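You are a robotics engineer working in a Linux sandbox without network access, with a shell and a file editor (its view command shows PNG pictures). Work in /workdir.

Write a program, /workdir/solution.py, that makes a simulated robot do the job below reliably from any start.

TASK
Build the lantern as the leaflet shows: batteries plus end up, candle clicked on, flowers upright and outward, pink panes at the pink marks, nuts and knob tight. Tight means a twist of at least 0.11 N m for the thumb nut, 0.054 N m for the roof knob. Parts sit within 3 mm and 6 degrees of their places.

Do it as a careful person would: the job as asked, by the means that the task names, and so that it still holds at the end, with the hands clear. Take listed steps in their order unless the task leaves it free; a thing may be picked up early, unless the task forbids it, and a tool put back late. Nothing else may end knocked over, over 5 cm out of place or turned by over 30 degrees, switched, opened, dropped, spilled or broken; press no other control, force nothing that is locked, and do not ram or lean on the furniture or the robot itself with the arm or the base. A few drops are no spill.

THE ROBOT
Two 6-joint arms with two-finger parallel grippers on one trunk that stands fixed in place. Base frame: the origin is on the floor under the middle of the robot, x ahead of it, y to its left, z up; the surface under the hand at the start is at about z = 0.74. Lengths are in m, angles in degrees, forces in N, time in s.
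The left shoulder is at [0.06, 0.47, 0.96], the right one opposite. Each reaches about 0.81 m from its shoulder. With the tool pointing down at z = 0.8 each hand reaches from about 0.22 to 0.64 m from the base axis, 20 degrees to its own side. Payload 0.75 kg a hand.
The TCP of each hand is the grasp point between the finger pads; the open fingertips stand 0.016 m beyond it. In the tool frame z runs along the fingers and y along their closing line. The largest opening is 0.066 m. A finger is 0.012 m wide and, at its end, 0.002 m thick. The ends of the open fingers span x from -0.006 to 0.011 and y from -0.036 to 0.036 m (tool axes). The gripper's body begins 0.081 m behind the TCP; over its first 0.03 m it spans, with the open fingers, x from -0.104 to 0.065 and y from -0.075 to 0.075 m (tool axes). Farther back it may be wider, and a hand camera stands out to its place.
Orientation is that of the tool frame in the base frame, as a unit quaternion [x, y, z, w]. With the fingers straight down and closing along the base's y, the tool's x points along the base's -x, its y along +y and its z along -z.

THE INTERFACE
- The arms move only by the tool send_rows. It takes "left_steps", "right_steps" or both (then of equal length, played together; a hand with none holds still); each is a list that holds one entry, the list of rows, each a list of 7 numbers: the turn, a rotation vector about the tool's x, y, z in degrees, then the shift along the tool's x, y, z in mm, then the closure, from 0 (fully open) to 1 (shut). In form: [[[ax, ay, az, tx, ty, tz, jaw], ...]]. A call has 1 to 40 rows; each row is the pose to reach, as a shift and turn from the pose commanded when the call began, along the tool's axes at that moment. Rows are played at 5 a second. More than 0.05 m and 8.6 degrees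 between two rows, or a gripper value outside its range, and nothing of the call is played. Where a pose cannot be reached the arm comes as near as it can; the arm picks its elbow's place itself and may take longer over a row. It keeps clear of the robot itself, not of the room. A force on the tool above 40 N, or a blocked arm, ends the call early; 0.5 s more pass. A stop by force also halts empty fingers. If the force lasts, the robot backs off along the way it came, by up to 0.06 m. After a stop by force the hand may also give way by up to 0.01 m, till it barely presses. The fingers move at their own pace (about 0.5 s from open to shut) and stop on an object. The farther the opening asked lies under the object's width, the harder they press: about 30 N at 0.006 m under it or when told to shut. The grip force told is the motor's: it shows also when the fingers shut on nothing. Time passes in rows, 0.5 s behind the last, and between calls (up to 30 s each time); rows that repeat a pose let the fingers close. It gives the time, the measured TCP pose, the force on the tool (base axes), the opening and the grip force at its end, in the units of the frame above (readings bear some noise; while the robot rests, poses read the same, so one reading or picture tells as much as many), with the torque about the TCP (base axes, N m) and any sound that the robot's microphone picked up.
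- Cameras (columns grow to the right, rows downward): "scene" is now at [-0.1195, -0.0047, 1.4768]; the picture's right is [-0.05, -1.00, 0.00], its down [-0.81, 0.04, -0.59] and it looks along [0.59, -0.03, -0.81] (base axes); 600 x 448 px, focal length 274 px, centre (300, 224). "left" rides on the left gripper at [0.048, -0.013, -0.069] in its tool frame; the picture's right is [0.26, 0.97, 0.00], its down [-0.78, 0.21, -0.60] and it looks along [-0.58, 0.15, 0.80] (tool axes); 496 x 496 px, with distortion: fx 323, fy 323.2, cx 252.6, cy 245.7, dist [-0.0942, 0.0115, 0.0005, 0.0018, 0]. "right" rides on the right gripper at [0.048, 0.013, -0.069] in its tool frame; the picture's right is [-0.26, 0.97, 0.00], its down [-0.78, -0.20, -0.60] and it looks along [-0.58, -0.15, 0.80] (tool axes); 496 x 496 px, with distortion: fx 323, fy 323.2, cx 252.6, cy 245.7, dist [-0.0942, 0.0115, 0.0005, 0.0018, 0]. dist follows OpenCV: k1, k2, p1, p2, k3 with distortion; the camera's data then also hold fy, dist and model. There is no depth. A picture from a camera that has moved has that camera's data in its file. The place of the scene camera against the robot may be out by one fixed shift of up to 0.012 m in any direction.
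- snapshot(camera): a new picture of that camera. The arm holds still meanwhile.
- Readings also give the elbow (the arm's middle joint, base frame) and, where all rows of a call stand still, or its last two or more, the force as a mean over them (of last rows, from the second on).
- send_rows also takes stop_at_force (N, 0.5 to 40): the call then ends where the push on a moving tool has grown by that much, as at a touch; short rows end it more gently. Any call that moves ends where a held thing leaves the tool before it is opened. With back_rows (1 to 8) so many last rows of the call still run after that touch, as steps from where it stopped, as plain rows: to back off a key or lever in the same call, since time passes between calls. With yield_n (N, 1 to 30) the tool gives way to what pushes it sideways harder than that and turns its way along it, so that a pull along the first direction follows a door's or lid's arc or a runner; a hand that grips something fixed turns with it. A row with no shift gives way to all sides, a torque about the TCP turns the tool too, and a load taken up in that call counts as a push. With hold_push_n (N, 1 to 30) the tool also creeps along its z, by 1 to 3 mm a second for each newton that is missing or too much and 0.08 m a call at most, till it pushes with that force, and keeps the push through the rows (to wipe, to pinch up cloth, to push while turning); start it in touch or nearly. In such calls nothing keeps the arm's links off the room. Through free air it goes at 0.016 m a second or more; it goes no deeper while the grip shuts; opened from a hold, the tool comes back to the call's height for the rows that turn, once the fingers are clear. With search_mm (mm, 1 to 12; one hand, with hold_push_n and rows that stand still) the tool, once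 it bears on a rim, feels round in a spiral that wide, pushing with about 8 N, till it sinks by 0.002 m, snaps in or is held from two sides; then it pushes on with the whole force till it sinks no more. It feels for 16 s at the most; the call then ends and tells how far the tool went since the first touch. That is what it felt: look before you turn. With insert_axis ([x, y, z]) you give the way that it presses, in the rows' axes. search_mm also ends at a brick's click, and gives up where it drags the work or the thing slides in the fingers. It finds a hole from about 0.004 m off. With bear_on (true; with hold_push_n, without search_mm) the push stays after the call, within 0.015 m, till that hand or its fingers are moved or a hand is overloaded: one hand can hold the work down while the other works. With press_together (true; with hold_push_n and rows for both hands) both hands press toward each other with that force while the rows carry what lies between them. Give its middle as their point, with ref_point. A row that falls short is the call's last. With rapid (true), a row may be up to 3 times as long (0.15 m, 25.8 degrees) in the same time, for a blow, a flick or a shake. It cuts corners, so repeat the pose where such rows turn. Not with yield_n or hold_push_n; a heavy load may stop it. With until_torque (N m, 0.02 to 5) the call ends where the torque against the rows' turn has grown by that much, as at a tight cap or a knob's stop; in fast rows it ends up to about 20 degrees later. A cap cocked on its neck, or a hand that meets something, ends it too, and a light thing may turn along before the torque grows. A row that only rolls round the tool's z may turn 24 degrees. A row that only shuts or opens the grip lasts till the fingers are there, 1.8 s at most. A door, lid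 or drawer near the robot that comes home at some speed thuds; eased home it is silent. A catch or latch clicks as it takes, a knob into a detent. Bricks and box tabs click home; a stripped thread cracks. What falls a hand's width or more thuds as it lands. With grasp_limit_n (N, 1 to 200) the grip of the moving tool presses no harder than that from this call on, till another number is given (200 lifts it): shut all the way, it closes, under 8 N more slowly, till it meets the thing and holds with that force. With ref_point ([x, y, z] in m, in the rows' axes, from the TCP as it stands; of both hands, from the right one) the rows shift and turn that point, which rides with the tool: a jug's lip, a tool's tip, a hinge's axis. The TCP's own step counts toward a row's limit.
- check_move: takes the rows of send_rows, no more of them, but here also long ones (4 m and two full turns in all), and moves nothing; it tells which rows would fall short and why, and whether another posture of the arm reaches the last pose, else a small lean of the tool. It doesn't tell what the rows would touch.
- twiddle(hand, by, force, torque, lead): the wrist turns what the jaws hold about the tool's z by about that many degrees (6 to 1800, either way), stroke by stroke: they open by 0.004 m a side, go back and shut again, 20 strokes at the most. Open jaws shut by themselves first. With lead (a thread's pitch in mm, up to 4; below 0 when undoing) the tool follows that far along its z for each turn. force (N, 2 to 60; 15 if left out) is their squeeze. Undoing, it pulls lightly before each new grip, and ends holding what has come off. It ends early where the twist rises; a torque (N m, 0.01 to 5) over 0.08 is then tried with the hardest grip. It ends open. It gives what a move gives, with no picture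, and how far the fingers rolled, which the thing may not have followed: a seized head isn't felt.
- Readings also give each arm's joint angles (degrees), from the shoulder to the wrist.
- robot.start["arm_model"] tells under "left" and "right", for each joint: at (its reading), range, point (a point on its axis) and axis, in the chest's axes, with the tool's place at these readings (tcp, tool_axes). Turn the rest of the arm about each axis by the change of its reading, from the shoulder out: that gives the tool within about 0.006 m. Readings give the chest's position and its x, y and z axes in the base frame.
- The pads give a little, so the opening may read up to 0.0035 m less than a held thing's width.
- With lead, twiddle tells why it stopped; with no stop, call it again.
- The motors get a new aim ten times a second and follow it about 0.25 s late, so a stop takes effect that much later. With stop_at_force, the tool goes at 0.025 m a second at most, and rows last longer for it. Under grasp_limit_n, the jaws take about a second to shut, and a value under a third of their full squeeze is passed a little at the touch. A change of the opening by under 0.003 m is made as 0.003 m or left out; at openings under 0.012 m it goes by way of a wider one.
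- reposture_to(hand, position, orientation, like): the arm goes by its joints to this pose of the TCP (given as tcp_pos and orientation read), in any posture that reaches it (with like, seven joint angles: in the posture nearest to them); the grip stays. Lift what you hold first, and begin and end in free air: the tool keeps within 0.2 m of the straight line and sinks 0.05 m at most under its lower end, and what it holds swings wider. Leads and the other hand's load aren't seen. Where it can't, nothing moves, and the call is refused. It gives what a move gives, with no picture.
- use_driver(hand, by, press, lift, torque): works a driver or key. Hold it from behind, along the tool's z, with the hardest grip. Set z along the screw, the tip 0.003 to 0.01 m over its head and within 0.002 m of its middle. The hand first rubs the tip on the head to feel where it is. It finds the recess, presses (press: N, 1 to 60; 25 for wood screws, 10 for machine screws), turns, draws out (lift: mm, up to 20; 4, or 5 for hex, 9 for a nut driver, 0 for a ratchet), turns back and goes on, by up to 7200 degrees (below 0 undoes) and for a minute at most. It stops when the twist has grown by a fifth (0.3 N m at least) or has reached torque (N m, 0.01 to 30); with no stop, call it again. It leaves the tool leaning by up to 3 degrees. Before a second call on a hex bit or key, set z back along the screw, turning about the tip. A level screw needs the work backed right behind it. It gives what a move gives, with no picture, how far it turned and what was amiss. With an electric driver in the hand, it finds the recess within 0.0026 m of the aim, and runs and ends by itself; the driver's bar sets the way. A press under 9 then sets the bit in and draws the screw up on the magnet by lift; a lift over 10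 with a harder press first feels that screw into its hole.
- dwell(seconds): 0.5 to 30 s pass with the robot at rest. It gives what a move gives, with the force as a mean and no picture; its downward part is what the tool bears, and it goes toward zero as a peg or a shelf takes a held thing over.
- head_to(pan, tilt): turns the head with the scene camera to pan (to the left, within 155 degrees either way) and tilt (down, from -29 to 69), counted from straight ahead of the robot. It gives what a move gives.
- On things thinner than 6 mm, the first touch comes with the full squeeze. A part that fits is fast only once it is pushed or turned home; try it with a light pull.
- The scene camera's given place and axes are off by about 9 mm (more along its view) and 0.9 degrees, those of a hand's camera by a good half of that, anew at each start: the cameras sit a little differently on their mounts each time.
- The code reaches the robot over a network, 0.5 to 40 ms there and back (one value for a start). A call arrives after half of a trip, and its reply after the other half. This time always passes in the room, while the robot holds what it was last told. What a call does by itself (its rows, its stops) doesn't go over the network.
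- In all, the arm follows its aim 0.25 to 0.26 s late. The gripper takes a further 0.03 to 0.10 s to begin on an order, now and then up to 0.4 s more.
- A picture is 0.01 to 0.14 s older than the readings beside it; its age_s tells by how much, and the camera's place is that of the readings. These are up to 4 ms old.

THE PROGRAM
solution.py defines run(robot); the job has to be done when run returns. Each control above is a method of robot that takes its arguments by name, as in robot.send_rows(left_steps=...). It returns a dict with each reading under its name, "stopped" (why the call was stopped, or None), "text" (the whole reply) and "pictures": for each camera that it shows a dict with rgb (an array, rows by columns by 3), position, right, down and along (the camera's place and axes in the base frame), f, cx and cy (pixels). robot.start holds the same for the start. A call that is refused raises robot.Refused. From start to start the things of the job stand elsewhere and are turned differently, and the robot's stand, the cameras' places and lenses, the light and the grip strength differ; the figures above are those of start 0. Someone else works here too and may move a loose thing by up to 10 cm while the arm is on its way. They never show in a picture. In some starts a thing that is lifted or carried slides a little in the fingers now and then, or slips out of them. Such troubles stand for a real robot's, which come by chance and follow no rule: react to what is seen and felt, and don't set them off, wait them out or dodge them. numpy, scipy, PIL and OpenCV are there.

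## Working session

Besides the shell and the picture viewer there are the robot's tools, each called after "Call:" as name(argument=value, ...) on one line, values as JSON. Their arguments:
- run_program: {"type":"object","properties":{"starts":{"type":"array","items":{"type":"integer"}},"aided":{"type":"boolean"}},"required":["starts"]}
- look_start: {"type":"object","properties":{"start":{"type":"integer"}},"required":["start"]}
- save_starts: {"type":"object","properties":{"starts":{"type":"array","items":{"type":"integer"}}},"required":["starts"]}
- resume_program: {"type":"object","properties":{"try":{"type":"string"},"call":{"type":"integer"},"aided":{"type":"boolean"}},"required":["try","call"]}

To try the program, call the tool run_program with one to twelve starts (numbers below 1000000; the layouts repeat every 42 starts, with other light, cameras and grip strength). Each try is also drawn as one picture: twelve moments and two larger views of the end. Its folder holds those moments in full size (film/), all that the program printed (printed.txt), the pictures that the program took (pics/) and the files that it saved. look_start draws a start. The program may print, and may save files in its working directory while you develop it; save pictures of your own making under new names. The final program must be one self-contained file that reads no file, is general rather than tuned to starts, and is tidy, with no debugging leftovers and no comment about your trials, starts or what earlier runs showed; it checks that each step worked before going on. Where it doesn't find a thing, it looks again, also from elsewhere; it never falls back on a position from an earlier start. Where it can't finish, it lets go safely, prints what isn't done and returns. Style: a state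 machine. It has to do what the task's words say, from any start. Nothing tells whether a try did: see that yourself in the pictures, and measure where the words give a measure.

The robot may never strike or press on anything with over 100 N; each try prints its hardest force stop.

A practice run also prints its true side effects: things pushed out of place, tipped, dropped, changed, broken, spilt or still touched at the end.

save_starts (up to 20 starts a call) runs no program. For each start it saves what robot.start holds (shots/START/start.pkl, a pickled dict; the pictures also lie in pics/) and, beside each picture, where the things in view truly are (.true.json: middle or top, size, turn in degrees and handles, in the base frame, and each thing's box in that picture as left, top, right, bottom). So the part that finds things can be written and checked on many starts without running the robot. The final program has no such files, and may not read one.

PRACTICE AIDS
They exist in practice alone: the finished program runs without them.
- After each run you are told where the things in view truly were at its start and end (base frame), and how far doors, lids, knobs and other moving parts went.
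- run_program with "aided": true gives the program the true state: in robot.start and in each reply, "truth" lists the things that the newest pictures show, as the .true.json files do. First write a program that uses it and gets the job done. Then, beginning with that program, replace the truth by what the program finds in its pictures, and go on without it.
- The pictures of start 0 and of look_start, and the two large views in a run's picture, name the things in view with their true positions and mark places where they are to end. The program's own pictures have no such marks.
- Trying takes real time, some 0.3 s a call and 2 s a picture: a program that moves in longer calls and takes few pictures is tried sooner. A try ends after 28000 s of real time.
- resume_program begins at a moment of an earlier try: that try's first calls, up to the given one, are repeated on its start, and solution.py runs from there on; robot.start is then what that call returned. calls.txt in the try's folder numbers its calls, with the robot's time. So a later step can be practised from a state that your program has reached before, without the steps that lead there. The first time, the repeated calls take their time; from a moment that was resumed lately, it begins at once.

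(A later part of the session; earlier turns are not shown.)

```bash
cd /workdir/src; cat s58_find.py
```

```text
from s57_eyes import *


# ---------------------------------------------------------------- finding loose parts

CELL = 4.0
LOOK_ALIKES = (ROOF,), (FRAME,), (CANDLE,), (POST,), (HOLDER,), (PANES[0],), (PANES[1],), (NUT, KNOB), (BATTERY,)


def clear_of(points, things):
    """Which of the points lie in none of the things."""
    free = np.ones(len(points), bool)
    for shape, T in things:
        local = apply(inverse(T), points)
        for planes, _, middle, radius in shape.solids:
            k = np.flatnonzero(length(local - middle) < radius)
            free[k] &= (local[k] @ planes[:, :3].T + planes[:, 3]).max(1) > 0
    return free


def find_kit(picture):
    """The kit's pose in the robot's frame, and whether the scene picture bears it out; the picture gets its pose in the kit's frame."""
    group = [(racks_shape(), np.eye(4)), (BASE.shape, np.eye(4))] + [(part.shape, part.pose) for part in racked_parts()]
    fit = Fit([(picture, picture.told, [])], group)
    match = max((fit.solve(pose((x, y, MAT_HEIGHT)), spread((25, 25, 6), (0.7, 0.7, 1.5))) for x in (440, 520) for y in (-90, -10, 70)),
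                key=lambda match: match.share)
    picture.camera = inverse(match.pose) @ picture.told
    return pose(np.r_[match.pose[:2, 3], MAT_HEIGHT], rot_z(rot_log(match.pose[:3, :3])[2])), match.share > 0.4


def find_leaflet(picture):
    """The leaflet as things to keep clear of: where the picture shows it, or else wherever it could stand."""
    shape = leaflet_shape()
    fit = Fit([(picture, picture.camera, [])], [(shape, np.eye(4))])
    match = max((fit.solve(pose((195, y, 0), rot_z(yaw * DEG)), spread((25, 35, 0.5), (0.1, 0.5, 5)), 6)
                 for y in (-50, 10, 70) for yaw in (-10, 10)), key=lambda match: match.share)
    note("leaflet", match.share, show(offset(match.pose, np.eye(4))))
    return [(shape, match.pose)] if match.share > 0.5 else [(shape, pose((165, y, 0))) for y in (-80, 80)]


class Sighting:
    """A guess at what lies somewhere and how, with the share of its edges and of its colours that the pictures bear out."""

    def __init__(self, kind, prior, cov, cost):
        self.kind, self.prior, self.cov, self.cost = kind, prior, cov, cost
        self.pose, self.edges, self.colour, self.views, self.merit = prior, 0.0, 0.0, 0, -1.0

    def take(self, match, colour):
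        self.pose, self.edges, self.colour, self.views = match.pose, match.share, colour, int((match.shares > 0.35).sum())
        self.merit = match.merit + 0.4 * colour - self.cost

    @property
    def likely(self):
        return self.edges > 0.42 and self.colour > (0.25 if self.edges > 0.72 else 0.4) and self.edges + 0.4 * self.colour > 0.7


class Finder:
    """Finds loose parts: colours say where to look, and edges say what lies there and how."""

    def __init__(self, cell, eyes):
        self.cell, self.eyes = cell, eyes
        x, y = np.meshgrid(np.arange(-252, 210, CELL), np.arange(-500, 490, CELL), indexing="ij")
        self.grid, self.grid_size = np.c_[x.ravel(), y.ravel(), 0 * x.ravel()], x.shape

    def floor(self, points):
        """The height of what is under the points: table, mat, racks or the base's deck."""
        cell, z = self.cell, np.full(len(points), TABLE)
        for solids, T in ((cell.ground[0].solids + cell.racks[0].solids, np.eye(4)), (BASE.shape.solids[:1], cell.base.pose)):
            local = apply(inverse(T), points)[:, :2]
            for _, skin, _, _ in solids:
                over = ((local > skin.min(0)[:2]) & (local < skin.max(0)[:2])).all(1)
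                z[over] = np.maximum(z[over], skin[:, 2].max())
        return z

    def blur(self, values, sigma):
        return cv2.GaussianBlur(np.float32(values).reshape(self.grid_size), (0, 0), sigma / CELL).ravel()

    def spots(self, kind, pictures):
        """Places where the pictures show a part's colours and nothing known accounts for them, the best first."""
        size = min(np.ptp(kind.shape.skin, axis=0).min() / 2, 14.0)
        points = self.grid + (self.floor(self.grid) + max(size, 5.0))[:, None] * UP
        votes = np.array([np.max([likeness(rgb, p.mat, colour) * (1, 0.6)[n] for n, colour in enumerate(kind.colours) if colour != "amber"], 0)
                          * p.inside(apply(inverse(p.camera), points)) for p in pictures for rgb in [p.colours(points)]])
        k = np.flatnonzero((votes.max(0) > 0.35) & clear_of(points + (18, 0, 0), self.cell.leaflet))
        things = self.cell.things()
        seen = np.array([p.shows(points[k], things, -2.5) for p in pictures])
        score = np.zeros(len(points))
        score[k] = (votes[:, k] * seen).sum(0) / (seen.sum(0) + 0.6)
        score = self.blur(score ** 2, 0.55 * size + 1)
        found = []
        while score.max() > 0.04 and len(found) < 24:
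            found.append((score.max(), points[score.argmax()]))
            score[length(points - found[-1][1]) < 0.7 * kind.radius + 8] = 0
        return found

    def guesses(self, kind, point):
        """The ways a part may rest near a point: flat, leaning on the mat's edge, or in its stand."""
        reach = 4.5 + 0.2 * kind.radius
        edges = [(np.pi, point[0] - MAT[0]), (0, MAT[1] - point[0]), (-np.pi / 2, point[1] - MAT[2]), (np.pi / 2, MAT[3] - point[1])]
        leaning = [(heading, lean * DEG) for heading, inside in edges if -kind.radius - 5 < inside < 8
                   for lean in ((7, 20, 33) if kind.radius > 20 else (20, 35, 50, 65))]
        for n, rest in enumerate(kind.rests):
            period = 360 // kind.turns if abs(rest[2, 2]) > 0.99 else 360
            yaws = np.arange(0, period, 30) * DEG if period > 30 else [0.0]
            for yaw, (heading, lean) in itertools.product(yaws, [(0, 0)] + leaning * (n == 0)):
                R = rot_z(heading) @ rot_y(lean) @ rot_z(yaw - heading) @ rest
                skin = (kind.shape.skin - kind.middle) @ R.T + point * (1, 1, 0)
                highest = (self.floor(skin) - skin[:, 2]).max()
                J, tilt = lever(-R @ kind.middle), 6 if lean else 0.8
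                cov = J @ spread((reach, reach, 2.5 if lean else 0.6), (tilt, tilt, 10 if len(yaws) > 1 else 0.1)) @ J.T
                for z in {round(highest, 1), round(highest if lean else self.floor(point[None])[0] - skin[:, 2].min(), 1)}:
                    yield Sighting(kind, pose(np.r_[point[:2], z] - R @ kind.middle, R), cov, 0.03 * (lean > 0) + 0.02 * (n > 0))
        for part in racked_parts():
            if part.kind is kind and length((part.middle - point)[:2]) < 50:
                yield Sighting(kind, part.pose, spread((1.5, 4, 0.5), (0.5, 2, 1)), -0.02)

    def painted(self, kind, T, views):
        """The share of a part's visible surface that has its colour; small areas of another colour count more."""
        right, whole = np.zeros((2, len(kind.colours)))
        for picture, camera, others in views:
            eye = apply(inverse(T), camera[:3, 3])
            for colour, middles, areas in kind.shape.patches:
                sight, n = unit(eye - middles), kind.colours.index(colour)
                weight = np.sum(areas * sight, 1) * (np.sum(unit(areas) * sight, 1) > 0.25) * ~kind.shape.hides(eye, middles + 0.5 * sight)
                points = apply(T, middles[weight > 0])
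                weight = weight[weight > 0] * picture.shows(points, others)
                right[n] += weight @ likeness(picture.colours(points), picture.mat, colour)
                whole[n] += weight.sum()
        return (right / np.maximum(whole, 1)) @ whole ** 0.3 / max((whole ** 0.3).sum(), 1)

    def views(self, point, radius, pictures, without):
        """The pieces of the three pictures that show a place best, with the things that may stand in the way."""
        around = point + cuboid(*[(-1, 0, 1)] * 3) * (radius + 12)
        core = point + cuboid((-1, 0, 1), (-1, 0, 1), (0, 1)) * 0.4 * radius
        things = [thing for thing in self.cell.things(without) if thing is not self.cell.ground]
        merits = [p.shows(core, things).mean() ** 2 / length(p.camera[:3, 3] - point) for p in pictures]
        views = []
        for k in np.argsort(merits)[::-1][:3]:
            if merits[k] > 3e-4:
                piece, eye = pictures[k].cut(around), pictures[k].camera[:3, 3]
                near = [(shape, T) for shape, T in things + piece.hands
                        if shape.hides(apply(inverse(T), eye), apply(inverse(T), around), -0.5 * radius - 5).any()]
                piece.hands = []
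                views.append((piece, piece.camera, near))
        return views

    def identify(self, kinds, point, pictures, without=(), hints=()):
        """The best sighting of one of the kinds near a point, or None if no picture shows the place."""
        views, sightings = self.views(point, max(kind.radius for kind in kinds), pictures, without), []
        for kind in kinds if views else ():
            fit = Fit(views, [(kind.shape, np.eye(4))], (0.7, 0.01))
            guesses = [hint for hint in hints if hint.kind is kind] + list(self.guesses(kind, point))
            for guess in guesses:
                match = fit.rough(guess.prior, guess.cov, 1, 600)
                guess.take(match, self.painted(kind, match.pose, views) if match.share > 0.25 else 0.0)
            for guess in sorted(guesses, key=lambda guess: -guess.merit)[:4]:
                match = fit.finish(guess.pose, guess.prior, guess.cov)
                guess.take(match, self.painted(kind, match.pose, views))
                sightings.append(guess)
        note("  seen", point.round(), [(s.kind.name[-4:], int(100 * s.edges), int(100 * s.colour), s.views, int(angle_between(s.pose[:3, 2], UP) / DEG)) for s in sorted(sightings, key=lambda s: -s.merit)[:4]])
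        return max(sightings, key=lambda sighting: sighting.merit, default=None)

    def detect(self, pictures, fresh, tried):
        """Gives a pose to each lost part that two pictures show; returns places that need a closer look.

        Spots that are on the list of those tried come last, and only if a fresh picture shows them.
        """
        cell, unsure = self.cell, []
        for group in LOOK_ALIKES:
            lost = [part for part in cell.lost() if part.kind in group]
            spots = [(sum(kinds is group and length(point - old) < 10 for kinds, old in tried), score, point)
                     for score, point in (self.spots(group[0], pictures) if lost else ())]
            budget = len(lost) + 7
            for tries, score, point in sorted(spots, key=lambda spot: spot[0]):
                things = cell.things()
                if lost and budget and any(p.shows(point[None] + 2 * UP, things, 0.0)[0] for p in (fresh if tries else pictures)):
                    budget -= 1
                    tried.append((group, point))
                    best = self.identify(group, point, pictures)
                    part = best and best.likely and next((part for part in lost if part.kind is best.kind), None)
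                    if part and best.views > 1:
                        part.pose = best.pose
                        lost.remove(part)
                    elif part or (best and best.colour > 0.65 and score > 0.12):
                        unsure.append((score + bool(part), point, group))
        return [point for _, point, group in sorted(unsure, key=lambda entry: -entry[0]) if any(part.kind in group for part in cell.lost())]

    def watch(self, target, points, elevation, avoid, **options):
        """A picture by the arm on the target's side or else by the other one, or None."""
        cell = self.cell
        for arm in cell.arms[::1 if target[1] + cell.kit[1, 3] > 0 else -1]:
            if not arm.held:
                cell.park(arm.partner)
            picture = self.eyes.watch(arm, target, points, elevation, avoid, **options)
            if picture:
                return picture.cut()
        return None

    def close_looks(self, target, points, elevations, seen_through=()):
        """Pictures of some points from nearby, each from another side."""
        pictures = []
        for elevation in elevations:
            picture = self.watch(target, points, elevation, [target - p.camera[:3, 3] for p in pictures], seen_through=seen_through)
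            pictures += [picture] * bool(picture)
        return pictures

    def search(self, wanted, near=None, pictures=()):
        """Looks over the table, first round the point near, until the wanted parts are all found or nothing is left unseen."""
        cell, pictures, tried, examined, done = self.cell, list(pictures), [], [], 0
        points = self.grid + (self.floor(self.grid) + 6)[:, None] * UP
        need = (clear_of(points, cell.things()) & (np.abs(points[:, 1]) < 450) & (points[:, 0] < 180)).astype(float)
        if near is not None:
            need *= 1 + 30 * np.exp(-(length((points - near)[:, :2]) / 120) ** 2)
        counted = 0
        for n in range(26):
            for picture in pictures[counted:]:
                need[picture.shows(points, cell.things())] *= 0.25
            counted, target = len(pictures), points[self.blur(need, 55).argmax()]
            weight = need * (length(points - target) < 150)
            marks = points[cell.random.choice(len(points), 50, p=weight / weight.sum())]
            picture = self.watch(target, marks, (78, 58)[n % 2], [], distances=(270, 320))
            pictures += [picture] * bool(picture)
            need[length(points - target) < 50] *= 0.5
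            if n % 2 and (near is not None or n > 4) and len(pictures) > done:
                unsure, done = self.detect(pictures, pictures[done:], tried), len(pictures)
                for point in [point for point in unsure if all(length(point - old) > 15 for old in examined)][:2]:
                    examined.append(point)
                    pictures += self.close_looks(point, point + ring(0, 0, 2, 14, 8), (60, 45))
                if len(pictures) > done:
                    self.detect(pictures, pictures[done:], tried)
                    done = len(pictures)
                if all(part.pose is not None for part in wanted):
                    break
        note("  searched", n + 1, len(pictures), [part.kind.name for part in cell.lost()])

    def inspect(self, part):
        """Looks at a loose part from two sides and finds its pose anew; if it is not there, it counts as lost."""
        kind, point = part.kind, part.middle
        group = next(group for group in LOOK_ALIKES if kind in group)
        marks = apply(part.pose, kind.shape.skin[::len(kind.shape.skin) // 24 + 1])
        pictures = self.close_looks(point, marks[marks[:, 2] > point[2] - 0.5 * kind.radius], (55, 40), [part])
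        J = lever(part.pose[:3, 3] - point)
        best = self.identify(group, point, pictures, [part], [Sighting(kind, part.pose, J @ spread(2, 4) @ J.T, 0.04)])
        part.pose = None
        if best and best.likely and self.cell.loose(best.kind):
            (part if best.kind is kind else self.cell.loose(best.kind)[0]).pose = best.pose
        return pictures

    def check_seat(self, part, goal, over):
        """The pose of a part that should be at most over above its seat, or None if it is not to be seen there."""
        cell, kind = self.cell, part.kind
        part.pose = shifted(goal.pose, over * UP)
        pictures = [self.eyes.look(arm) for arm in cell.arms if not cell.parked(arm)]
        marks = apply(part.pose, kind.shape.skin[::len(kind.shape.skin) // 40 + 1])
        marks = marks[marks[:, 2] >= np.percentile(marks[:, 2], 65)]
        for closer in (False, True):
            if closer:
                pictures = self.close_looks(marks.mean(0), np.vstack([marks, self.eyes.base_marks()]), (40, 25), [part])
            heights = np.arange(-2, over + (20 if closer else 6), 2.5) if pictures else ()
            matches = [self.eyes.measure(part, pictures, shifted(goal.pose, h * UP), spread(1, 2), 2) for h in heights]
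            match = max(matches, key=lambda match: match.merit, default=None)
            note("  seat", match and (match.shares, show(offset(match.pose, goal.pose))))
            if match and (match.share > 0.35 if closer else (match.shares > 0.45).sum() > 1
                          and length(offset(match.pose, goal.pose)[:3] - over * UP) < 2.2):
                return match.pose
        return None
```

```bash
cd /workdir/src; cat s70_skills.py
```

```text
from s60_plan import *


# ---------------------------------------------------------------- handling parts

def swept(arm, opening, tools):
    """The room that an arm needs along some poses of its tool, as things."""
    forearms = arm.cal.forearm(arm.cal.joints(np.array(tools)[::2]))
    return [(gripper_shape(arm.hand, opening), T) for T in tools] + [(FOREARM_SHAPE, T) for T in forearms]


class Skills:
    """Picking, passing on and putting down parts, each checked by the readings and the cameras."""

    def __init__(self, cell, eyes, planner):
        self.cell, self.eyes, self.planner = cell, eyes, planner

    def reach_for(self, stance):
        """Brings the open hand to where it waits in front of a part."""
        self.cell.open_hand(stance.arm, stance.opening)
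        self.cell.go(stance.arm, stance.arm.cal.joints(shifted(stance.tool, 45 * stance.way)))

    def approach(self, stance, tool):
        """Brings the open hand from where it waits round the part."""
        arm, near = stance.arm, shifted(tool, 14 * stance.way)
        arm.way_out = stance.opening, 45 * stance.way
        if arm.glide(near, 6.0, free=True):
            raise Trouble("the hand was stopped on its way to a part")
        tool_aim = shifted(tool, arm.settle(near, PAD, 1.5, 3.0, 2) * 0.5)
        arm.glide(tool_aim, 3.0)
        for _ in range(3):
            miss = arm.miss(tool, PAD)
            if length(miss) < 2:
                break
            tool_aim = shifted(tool_aim, -0.7 * np.clip(miss, -4, 4))
            arm.glide(tool_aim, 3.0)
        note("  approach miss", arm.miss(tool, PAD))

    def grasp(self, part, stance, T):
        """Shuts the hand on a part that is at T."""
        arm = stance.arm
        arm.shut()
        note("  gap", arm.gap, "of", stance.width)
        if not -5 < arm.gap - stance.width < 2 or arm.gap < 0.3:
            raise Trouble(f"missed the {part.kind.name}")
        grip, nominal = inverse(arm.tool) @ T, inverse(stance.tool) @ stance.part_pose
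        pinch = apply(inverse(nominal), PAD)
        R = turn_onto(grip[:3, :3] @ nominal[1, :3], np.array([0, 1.0, 0])) @ grip[:3, :3]
        arm.held, arm.width, arm.grip = part, stance.width, pose(apply(grip, pinch) * (1, 0, 1) - R @ pinch, R)
        arm.way_out = stance.opening, 32 * UP

    def withdraw(self, arm):
        """Takes a hand out of a tight place, opened first unless it holds a part."""
        if arm.way_out:
            (opening, shift), arm.way_out = arm.way_out, None
            if not arm.held:
                arm.open_to(opening)
            arm.glide(shifted(arm.cal.tool(arm.aim), shift), 5.5, free=True, partly=True)

    def feel(self, arm, pictures=()):
        """Finds how the held part sits in the fingers, by the hand's own camera and any other pictures; returns all these."""
        pictures = [self.eyes.look(arm), *[p for p in pictures if p]]
        prior = arm.tool @ arm.grip
        J = lever(prior[:3, 3] - apply(arm.tool, PAD)) @ turned(arm.tool[:3, :3])
        best = None
        for slide, swing, keep in ((2, 4, 3), (6, 12, 8)):
            if not best or min([best.share, *best.shares]) < 0.48:
                match = self.eyes.measure(arm.held, pictures, prior, J @ spread((slide, 0.6, slide), (1.5, swing, 1.5)) @ J.T, keep)
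                best = match if not best or match.share > best.share + 0.04 else best
        note("  in hand", best.shares, show(np.linalg.solve(J, offset(best.pose, prior))), "wide" * (best is match and slide > 2), [{k[0]: v and int(100 * v) for k, v in p.shares.items()} for p in pictures], show(offset(self.cell.base.pose, np.eye(4)))[[0, 1, 5]])
        if best.share > 0.35:
            arm.grip = inverse(arm.tool) @ best.pose
        return pictures

    def draw_out(self, stance, tool, rises):
        """Lifts the held part by stages over a pose of the tool; where it jams, the hand gives way before it goes on."""
        arm = stance.arm
        for rise in (*rises, rises[-1], rises[-1]):
            arm.glide(shifted(tool, rise * UP), 5.5 if rise == rises[-1] else 3.0, partly=True)
            risen = arm.miss(tool, PAD)[2]
            if rise - risen > (14 if rise == rises[-1] else 8):
                note("  jammed", rise, arm.miss(tool, PAD), arm.force)
                arm.relax()
            elif rise == rises[-1]:
                break
        if risen < 10:
            arm.held, arm.way_out = None, (stance.opening, 45 * stance.way)
            raise Trouble("a part does not come up")
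        arm.way_out = None

    def pick(self, part, stance, lift, trusted):
        """Takes a part and lifts it; unless its place is trusted, the hand's camera must see it there first.

        A pane leans in its slot, where it jams unless it is stood upright as it rises.
        """
        arm = stance.arm
        self.reach_for(stance)
        match = self.eyes.measure(part, [self.eyes.look(arm)], part.pose, spread((1.5, 1.5, 0.5), (1, 1, 1.5)))
        note("  before grasp", match.share, match.count, show(offset(match.pose, part.pose)))
        if match.share < 0.35 and not trusted:
            return False
        moved = match.pose @ inverse(part.pose) if match.share > 0.45 else np.eye(4)
        part.pose = moved @ part.pose
        self.approach(stance, moved @ stance.tool)
        self.grasp(part, stance, moved @ stance.part_pose)
        if part.kind in PANES and part.pose[2, 2] > np.cos(6 * DEG):
            righting = about(part.pose[:3, 3], turn_onto(part.pose[:3, 2], UP))
            self.draw_out(stance, righting @ moved @ stance.tool, (6, 12, 18, lift))
        else:
            self.draw_out(stance, arm.cal.tool(arm.aim), (lift,))
        self.feel(arm)
        return True

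    def hand_over(self, part, q, stance):
        cell, taker = self.cell, stance.arm
        giver = taker.partner
        cell.park(taker)
        cell.go(giver, q)
        grip = inverse(stance.part_pose) @ stance.tool
        taker.open_to(stance.opening)
        cell.go(taker, taker.cal.joints(giver.tool @ giver.grip @ grip @ pose((0, 0, -50))))
        self.feel(giver, [self.eyes.look(taker)])
        self.approach(stance, giver.tool @ giver.grip @ grip)
        self.grasp(part, stance, giver.tool @ giver.grip)
        giver.held, giver.way_out, taker.way_out = None, (giver.width + 12, -50 * giver.tool[:3, 2]), None
        self.withdraw(giver)
        self.feel(taker, [self.eyes.look(giver)])

    def set_down(self, stance):
        """Stands the held part on a free place."""
        arm, T = stance.arm, stance.part_pose
        self.cell.go(arm, arm.cal.joints(shifted(stance.tool, 30 * UP)))
        self.feel(arm)
        arm.way_out = stance.opening, 32 * UP
        self.align(arm, T, np.zeros(3), [6])
        arm.glide(shifted(T, -4 * UP) @ inverse(arm.grip), 2.0)
        self.release(stance).pose = T

    def present(self, goal, stance, above):
        """Brings the held part over its seat and the other camera beside it; returns that camera's picture, or None."""
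        cell, arm = self.cell, stance.arm
        top = goal.drop + goal.rise
        cell.go(arm, arm.cal.joints(above(top)))
        mouth = goal.pose[:3, 3] + goal.depth * UP
        marks = apply(shifted(goal.pose, goal.depth * UP), np.vstack([goal.kind.foot, goal.kind.foot + 14 * UP]))
        if goal.parent.kind is not STAND:
            marks = np.vstack([marks, self.eyes.base_marks()])
        way = [above(h) for h in np.linspace(top, goal.drop - 4, 4)]
        way.append(shifted(way[-1], 45 * stance.way))
        postures, reserved = arm.cal.joints(np.array(way)), swept(arm, stance.opening, way)
        side = self.eyes.watch(arm.partner, mouth - 0.2 * (mouth[2] - 60) * UP, marks, 30,
                               [(mouth - arm.cal.camera(arm.q)[:3, 3]) * (1, 1, 0)], [arm.held], reserved=reserved)
        if side and arm.reaches(postures):
            return side
        cell.park(arm.partner)
        return None

    def seek(self, arm, target, point, aside, sunk=3.0, weights=np.diag([1, 1, 0])):
        """Lowers a point of the held part into the mouth that it has reached at target(0), dragging it over the rim if need be."""
        for drag in range(4):
            arm.glide(shifted(target(aside), -(sunk + 3) * UP) @ inverse(arm.grip), 1.0 if drag else 2.0)
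            miss = apply(arm.tool @ arm.grip, point) - apply(target(0 * aside), point)
            note("  entered", miss)
            if miss[2] < -sunk:
                return aside
            miss = weights @ miss
            aside = aside - unit(miss) * (length(miss) + 1.0 + 0.4 * drag)
        return None

    def align(self, arm, T, point, heights):
        """Comes down over the pose T by stages, centring a point of the held part; returns the correction needed."""
        aside = np.zeros(3)
        for h in heights:
            tool = shifted(T, h * UP) @ inverse(arm.grip)
            arm.glide(shifted(tool, 0.5 * aside), 3.0, free=not aside.any())
            aside = arm.settle(tool, apply(arm.grip, point), 0.8 if h == heights[-1] else 1.3, 3.0, correction=0.5 * aside) * (1, 1, 0)
            note("  hover miss", arm.miss(tool, apply(arm.grip, point)), aside)
        return aside

    def enter(self, arm, goal, mouth):
        aside = self.align(arm, mouth, np.zeros(3), [4])
        return self.seek(arm, lambda d: shifted(mouth, d), np.zeros(3), aside, min(3.0, goal.depth / 2, goal.depth - goal.drop)) is not None

    def enter_grooves(self, arm, mouth, side, span):
        """A pane goes in with one corner first, is pushed to the bottom of that groove, and then gets the other corner in."""
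        first, second = np.array([0, -side * span / 2, 0]), np.array([0, side * span / 2, 0])
        normal, along = mouth[:3, 0], side * mouth[:3, 1]
        weights = np.outer(normal, normal) + 0.3 * np.outer(along, along)
        leaning = shifted(mouth @ about(first, rot_x(side * 6 * DEG)), 1.5 * along)
        aside = self.align(arm, leaning, first, [16, 4])
        aside = self.seek(arm, lambda d: shifted(leaning, d), first, aside, 3.0, weights)
        if aside is None:
            return False
        arm.glide(shifted(leaning, aside - 4 * along - 6 * UP) @ inverse(arm.grip), 1.5)
        level = shifted(mouth @ about(second, rot_x(side * 2 * DEG)), aside - 2 * along)

        def swung(d):
            return shifted(level @ about(first, rot_z(-side * (d @ normal) / span)), (d @ along) * along)

        return self.seek(arm, swung, second, np.zeros(3), 3.0, weights) is not None

    def enter_thread(self, arm, goal, mouth, cameras):
        """The knob hardly sinks as it catches its thread, but from then on the roof comes along when it is lifted a little."""
        self.enter(arm, goal, mouth)
        arm.relax()
        roof, down, start = goal.parent, arm.cal.tool(arm.aim), arm.tool[2, 3]

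        def height():
            return self.eyes.measure(roof, [self.eyes.look(a) for a in cameras], roof.pose, spread((1, 1, 2.5), 1.5)).pose[2, 3]

        before = height()
        for rise in np.arange(2, 12, 1.5):
            if arm.tool[2, 3] - start < 2.2:
                arm.glide(shifted(down, rise * UP), 1.5)
        note("  lift test", arm.tool[2, 3] - start, height() - before)
        caught = height() - before > 1.0
        arm.glide(shifted(down, -3 * UP), 1.5)
        return caught

    def jiggle(self, arm, seat):
        """Works a part that has stopped just short into its seat: a post by turning it, anything else by shifting it."""
        point = apply(seat, arm.grip[:3, 3])
        turns = [about(point, rot_z(angle * DEG)) for angle in (-4, 4, -8, 8)]
        for move in turns if arm.held.kind is POST else pose(ring(0, 0, 0, 4, 4)[[0, 2, 1, 3]]):
            arm.glide(move @ shifted(seat, -2 * UP), 2.0, partly=True)
            note("  jiggle", arm.miss(seat, arm.grip[:3, 3]))
            if arm.miss(seat, arm.grip[:3, 3])[2] < 3.2:
                arm.glide(move @ shifted(seat, -4 * UP), 2.0, partly=True)
                return True
        return False

    def lower(self, arm, above, start, end):
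        """Takes the held part down its seat by stages; returns whether it came to the end without sticking."""
        for h in np.linspace(start, end - 4, int((start - end + 4) / 18) + 2)[1:] if start > end - 4 else ():
            arm.glide(above(h), 5.0)
            miss = arm.miss(above(max(h, end)), arm.grip[:3, 3])
            note("  down", h, miss)
            last = h < 0 and arm.held.kind is not CANDLE
            if miss[2] > (3.2 if last else 6):
                return last and miss[2] < 10 and self.jiggle(arm, above(end))
        return True

    def place(self, part, goal, stance):
        """Brings the held part into its seat, as deep as the fingers may go."""
        eyes, arm = self.eyes, stance.arm
        variant = inverse(shifted(goal.pose, goal.drop * UP)) @ stance.part_pose

        def above(h):
            return shifted(goal.pose @ variant, h * UP) @ inverse(arm.grip)

        side = self.present(goal, stance, above)
        for attempt in range(4):
            pictures = self.feel(arm, [side])
            if eyes.base_lost:
                raise Trouble("the base is not where it was")
            if goal.parent.kind is STAND:
                goal.parent.pose = eyes.measure(goal.parent, pictures, goal.parent.pose, spread((1.2, 1.2, 0.5), 0.3)).pose
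                note("  stand", show(offset(goal.parent.pose, np.eye(4))))
            arm.way_out = stance.opening, (goal.rise + 6) * UP
            mouth = above(goal.depth) @ arm.grip
            if goal.kind is KNOB:
                entered = self.enter_thread(arm, goal, mouth, [arm.partner, arm] if side else [arm])
            elif goal.kind in PANES:
                entered = self.enter_grooves(arm, mouth, (-1) ** attempt, 70 if goal.parent.kind is STAND else 87)
            else:
                entered = self.enter(arm, goal, mouth)
            eyes.disturb(1.0)
            if entered and goal.kind in PANES:
                arm.glide(above(goal.depth - 14), 2.0)
                self.feel(arm, [side and eyes.look(arm.partner)])
                entered = apply(arm.tool @ arm.grip, goal.kind.foot)[:, 2].max() < mouth[2, 3] - 4
            if entered and self.lower(arm, above, goal.depth - 6, goal.drop):
                break
            arm.glide(above(goal.drop + goal.rise - 2), 4.0)
            arm.way_out = None
            side = side and eyes.look(arm.partner)
        else:
            raise Trouble(f"the {part.kind.name} does not go in")
        eyes.disturb()

    def click(self, arm):
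        """Presses the held part straight down, harder and harder, until it is heard to snap home."""
        arm.heard = ""
        point, q = (arm.tool @ arm.grip)[:3, 3], arm.q.copy()
        arm.aim = q
        for force in (8, 14, 20, 25, 30, 35, 40):
            arm.play([q] * 2, strain=arm.strain(point, force))
            note("  press", force, (arm.tool @ arm.grip)[:3, 3] - point, arm.force)
            if "snap" in arm.heard:
                break
        self.eyes.disturb(3.0)
        return "snap" in arm.heard

    def release(self, stance):
        """Lets go of the held part where it is, and returns it."""
        arm, part = stance.arm, stance.arm.held
        arm.relax()
        part.pose, arm.held, arm.way_out = arm.tool @ arm.grip, None, (stance.opening, 45 * stance.way)
        self.withdraw(arm)
        return part

    def slide(self, stance, home):
        """Draws the lantern over the mat to a place, by a grip on its frame; the soft arm has to aim beyond that place."""
        arm, eyes, before = stance.arm, self.eyes, self.cell.base.pose
        self.reach_for(stance)
        eyes.look(arm)
        self.approach(stance, self.cell.base.pose @ inverse(before) @ stance.tool)
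        arm.shut()
        held, beyond = inverse(arm.tool) @ self.cell.base.pose, np.zeros(6)
        for _ in range(4):
            stopped = arm.glide(nudged(pose(home), beyond) @ inverse(held), 3.0, partly=True)
            miss = offset(arm.tool @ held, pose(home))
            note("  drawn", show(miss), show(beyond), arm.force)
            if stopped or (length(miss[:2]) < 6 and abs(miss[5]) < 4 * DEG) or abs(miss[2]) > 5 or length(miss[3:5]) > 4 * DEG:
                break
            beyond -= 0.7 * miss * (1, 1, 0, 0, 0, 1)
            beyond = np.r_[at_most(beyond[:3], 28), at_most(beyond[3:], 8 * DEG)]
        arm.relax()
        eyes.move_base(offset(arm.tool @ held, self.cell.base.pose)[[0, 1, 5]])
        eyes.disturb(4.0)
        self.withdraw(arm)
        eyes.look(arm)
        note("  slid", home, show(offset(self.cell.base.pose, np.eye(4)))[[0, 1, 5]])

    def gauge(self, part, goal, arms):
        """Finds a nut or knob on its thread; returns how high it stands over its seat."""
        self.eyes.disturb(1.5)
        pictures = [self.eyes.look(arm) for arm in arms]
        prior = pose(np.r_[goal.pose[:2, 3], part.pose[2, 3]])
        match = self.eyes.measure(part, pictures, prior, spread((1.0, 1.0, 1.5), 1))
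        if match.share < 0.3:
            raise Trouble(f"the {part.kind.name} is not to be seen on its thread")
        part.pose = pose(match.pose[:3, 3])
        return part.pose[2, 3] - goal.pose[2, 3]

    def swing(self, arm, postures, press=0.0):
        """Turns the hand through postures, pressing down with a force."""
        if arm.play(postures, strain=arm.strain(apply(arm.tool, PAD), press)):
            raise Trouble("the turning hand was stopped")

    def regrip(self, stroke, centre, start, end, force):
        """Swings the open hand back from one share of the stroke to another and grips with the force.

        Returns how far the open hand came to rest beside its aim.
        """
        arm = stroke.arm
        arm.open_to(stroke.width + 11)
        self.swing(arm, stroke.postures(centre + 0.5 * UP, start, end))
        miss = arm.miss(stroke.tools(centre, start, end)[-1], PAD) * (1, 1, 0)
        if force:
            arm.shut(force)
            if abs(arm.gap - stroke.width) > 4:
                raise Trouble("the turning hand missed its grip")
        return miss

    def run_down(self, part, goal, stroke, cameras):
        """Turns a nut or knob with a light grip until it is just over its seat; long strokes on a seated one would drag the lantern.

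        The swinging hand also makes the lantern creep, so it pulls a nut against the creep that has been seen, and toward home.
        """
        arm, heights = stroke.arm, [self.gauge(part, goal, cameras)]
        aside, pull, turn = np.zeros(3), np.zeros(3), 150 * DEG
        while heights[-1] > 0.6 and (len(heights) < 4 or heights[-4] - heights[-1] > 0.25):
            strokes = min(turn, (heights[-1] - 0.3) / THREAD_PITCH * 2 * np.pi) / stroke.angle
            count, centre = int(strokes + 0.8) or 1, part.pose[:3, 3]
            start = max(0.0, 1 - strokes / count)
            for _ in range(count):
                aside = at_most(aside - 0.5 * (self.regrip(stroke, centre + aside, 1, start, 12) + aside), 4)
                self.swing(arm, stroke.postures(centre + pull + 0.5 * UP, start, 1, 1.5))
            arm.open_to(stroke.width + 11)
            heights.append(self.gauge(part, goal, cameras))
            creep, homeward = ((v * (1, 1, 0)) for v in (part.pose[:3, 3] - centre, self.cell.home - self.cell.base.pose[:3, 3]))
            pull = at_most(0.9 * pull - 0.7 * creep + at_most(0.2 * (homeward - at_most(homeward, 5)), 1.5), 8) * (part.kind is NUT)
            turn = (300 if length(creep) < 3 else 150) * DEG
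            note("  height", heights[-1], "creep", creep[:2], "pull", pull[:2], "aside", aside[:2], show(offset(self.cell.base.pose, np.eye(4)))[[0, 1, 5]])
        if heights[-1] > 1.5:
            raise Trouble(f"the {part.kind.name} does not run down its thread")

    def twists(self, stroke, centre, shares, press=0.0):
        """Turns on step by step; returns the twist after each, as the mean of what the last joint and the whole arm feel."""
        arm, found = stroke.arm, []
        for start, end in zip(shares, shares[1:]):
            if not found or (found[-1] < 0.4 and min(([0] + found)[-3:]) < 0.23):
                self.swing(arm, stroke.postures(centre, start, end)[1:], press)
                about_axis = arm.torque + np.cross(arm.tool[:3, 3] - centre, arm.force) / 1000
                found.append((arm.torque @ arm.tool[:3, 2] / arm.tool[2, 2] + about_axis[2]) / 2)
        if press:
            self.swing(arm, [arm.aim])
        return np.array(found), shares[len(found)]

    def tighten(self, part, goal, stroke, cameras):
        """Turns with the hardest grip, in small steps, until the twist has been well over what is needed.

        The roof lies loose in the frame, so the knob is pressed down to keep the roof from turning along.
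        """
        needed, press = (0.054, 13.0) if part.kind is KNOB else (0.11, 0.0)
        arm, peaks = stroke.arm, []
        shares = 0.5 + np.arange(-5, 6) * min(0.1, 4.4 * DEG / stroke.angle)
        self.regrip(stroke, part.pose[:3, 3], 1, shares[0], 0)
        idle, share = self.twists(stroke, part.pose[:3, 3], shares[::2])
        while len(peaks) < 12 and not (len(peaks) > 1 and min(peaks[-2:]) > needed + 0.03):
            self.regrip(stroke, part.pose[:3, 3], share, shares[0], 200)
            twists, share = self.twists(stroke, part.pose[:3, 3], shares, press)
            twists = np.r_[0, twists - np.median(idle)]
            peaks.append(np.minimum(twists[1:], twists[:-1]).max())
            arm.open_to(stroke.width + 11)
            height = self.gauge(part, goal, cameras)
            note("  twist", twists, "idle", idle, "height", height, show(offset(self.cell.base.pose, np.eye(4)))[[0, 1, 5]])
        if max(peaks) < needed or height > 1.5:
            raise Trouble(f"the {part.kind.name} does not get tight")

    def screw(self, part, goal, stroke):
        """Runs a nut or knob down its thread and tightens it, while the other hand's camera watches."""
        cell, arm, centre = self.cell, stroke.arm, part.pose[:3, 3]
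        note("  stroke", arm.hand, stroke.first / DEG, stroke.angle / DEG, angle_between(stroke.grip[:3, 2], -UP) / DEG)
        tool = stroke.tools(centre)[-1]
        cell.open_hand(arm, stroke.width + 11)
        cell.go(arm, arm.cal.joints(shifted(tool, 14 * UP - 12 * tool[:3, 2])))
        marks = np.vstack([apply(part.pose, ring(0, 0, 6, 11, 8)), self.eyes.base_marks()])
        side = self.eyes.watch(arm.partner, centre - 30 * UP, marks, 15, seen_through=[part], reserved=swept(arm, 40, stroke.tools(centre)[::2]))
        if not side or not arm.reaches(stroke.postures(centre, 1, 0)):
            cell.park(arm.partner)
            side = None
        cameras = [arm.partner, arm] if side else [arm]
        self.gauge(part, goal, cameras)
        arm.way_out = stroke.width + 11, 26 * UP
        arm.glide(stroke.tools(part.pose[:3, 3])[-1], 3.0, free=True)
        self.run_down(part, goal, stroke, cameras)
        self.tighten(part, goal, stroke, cameras)
        self.withdraw(arm)
```

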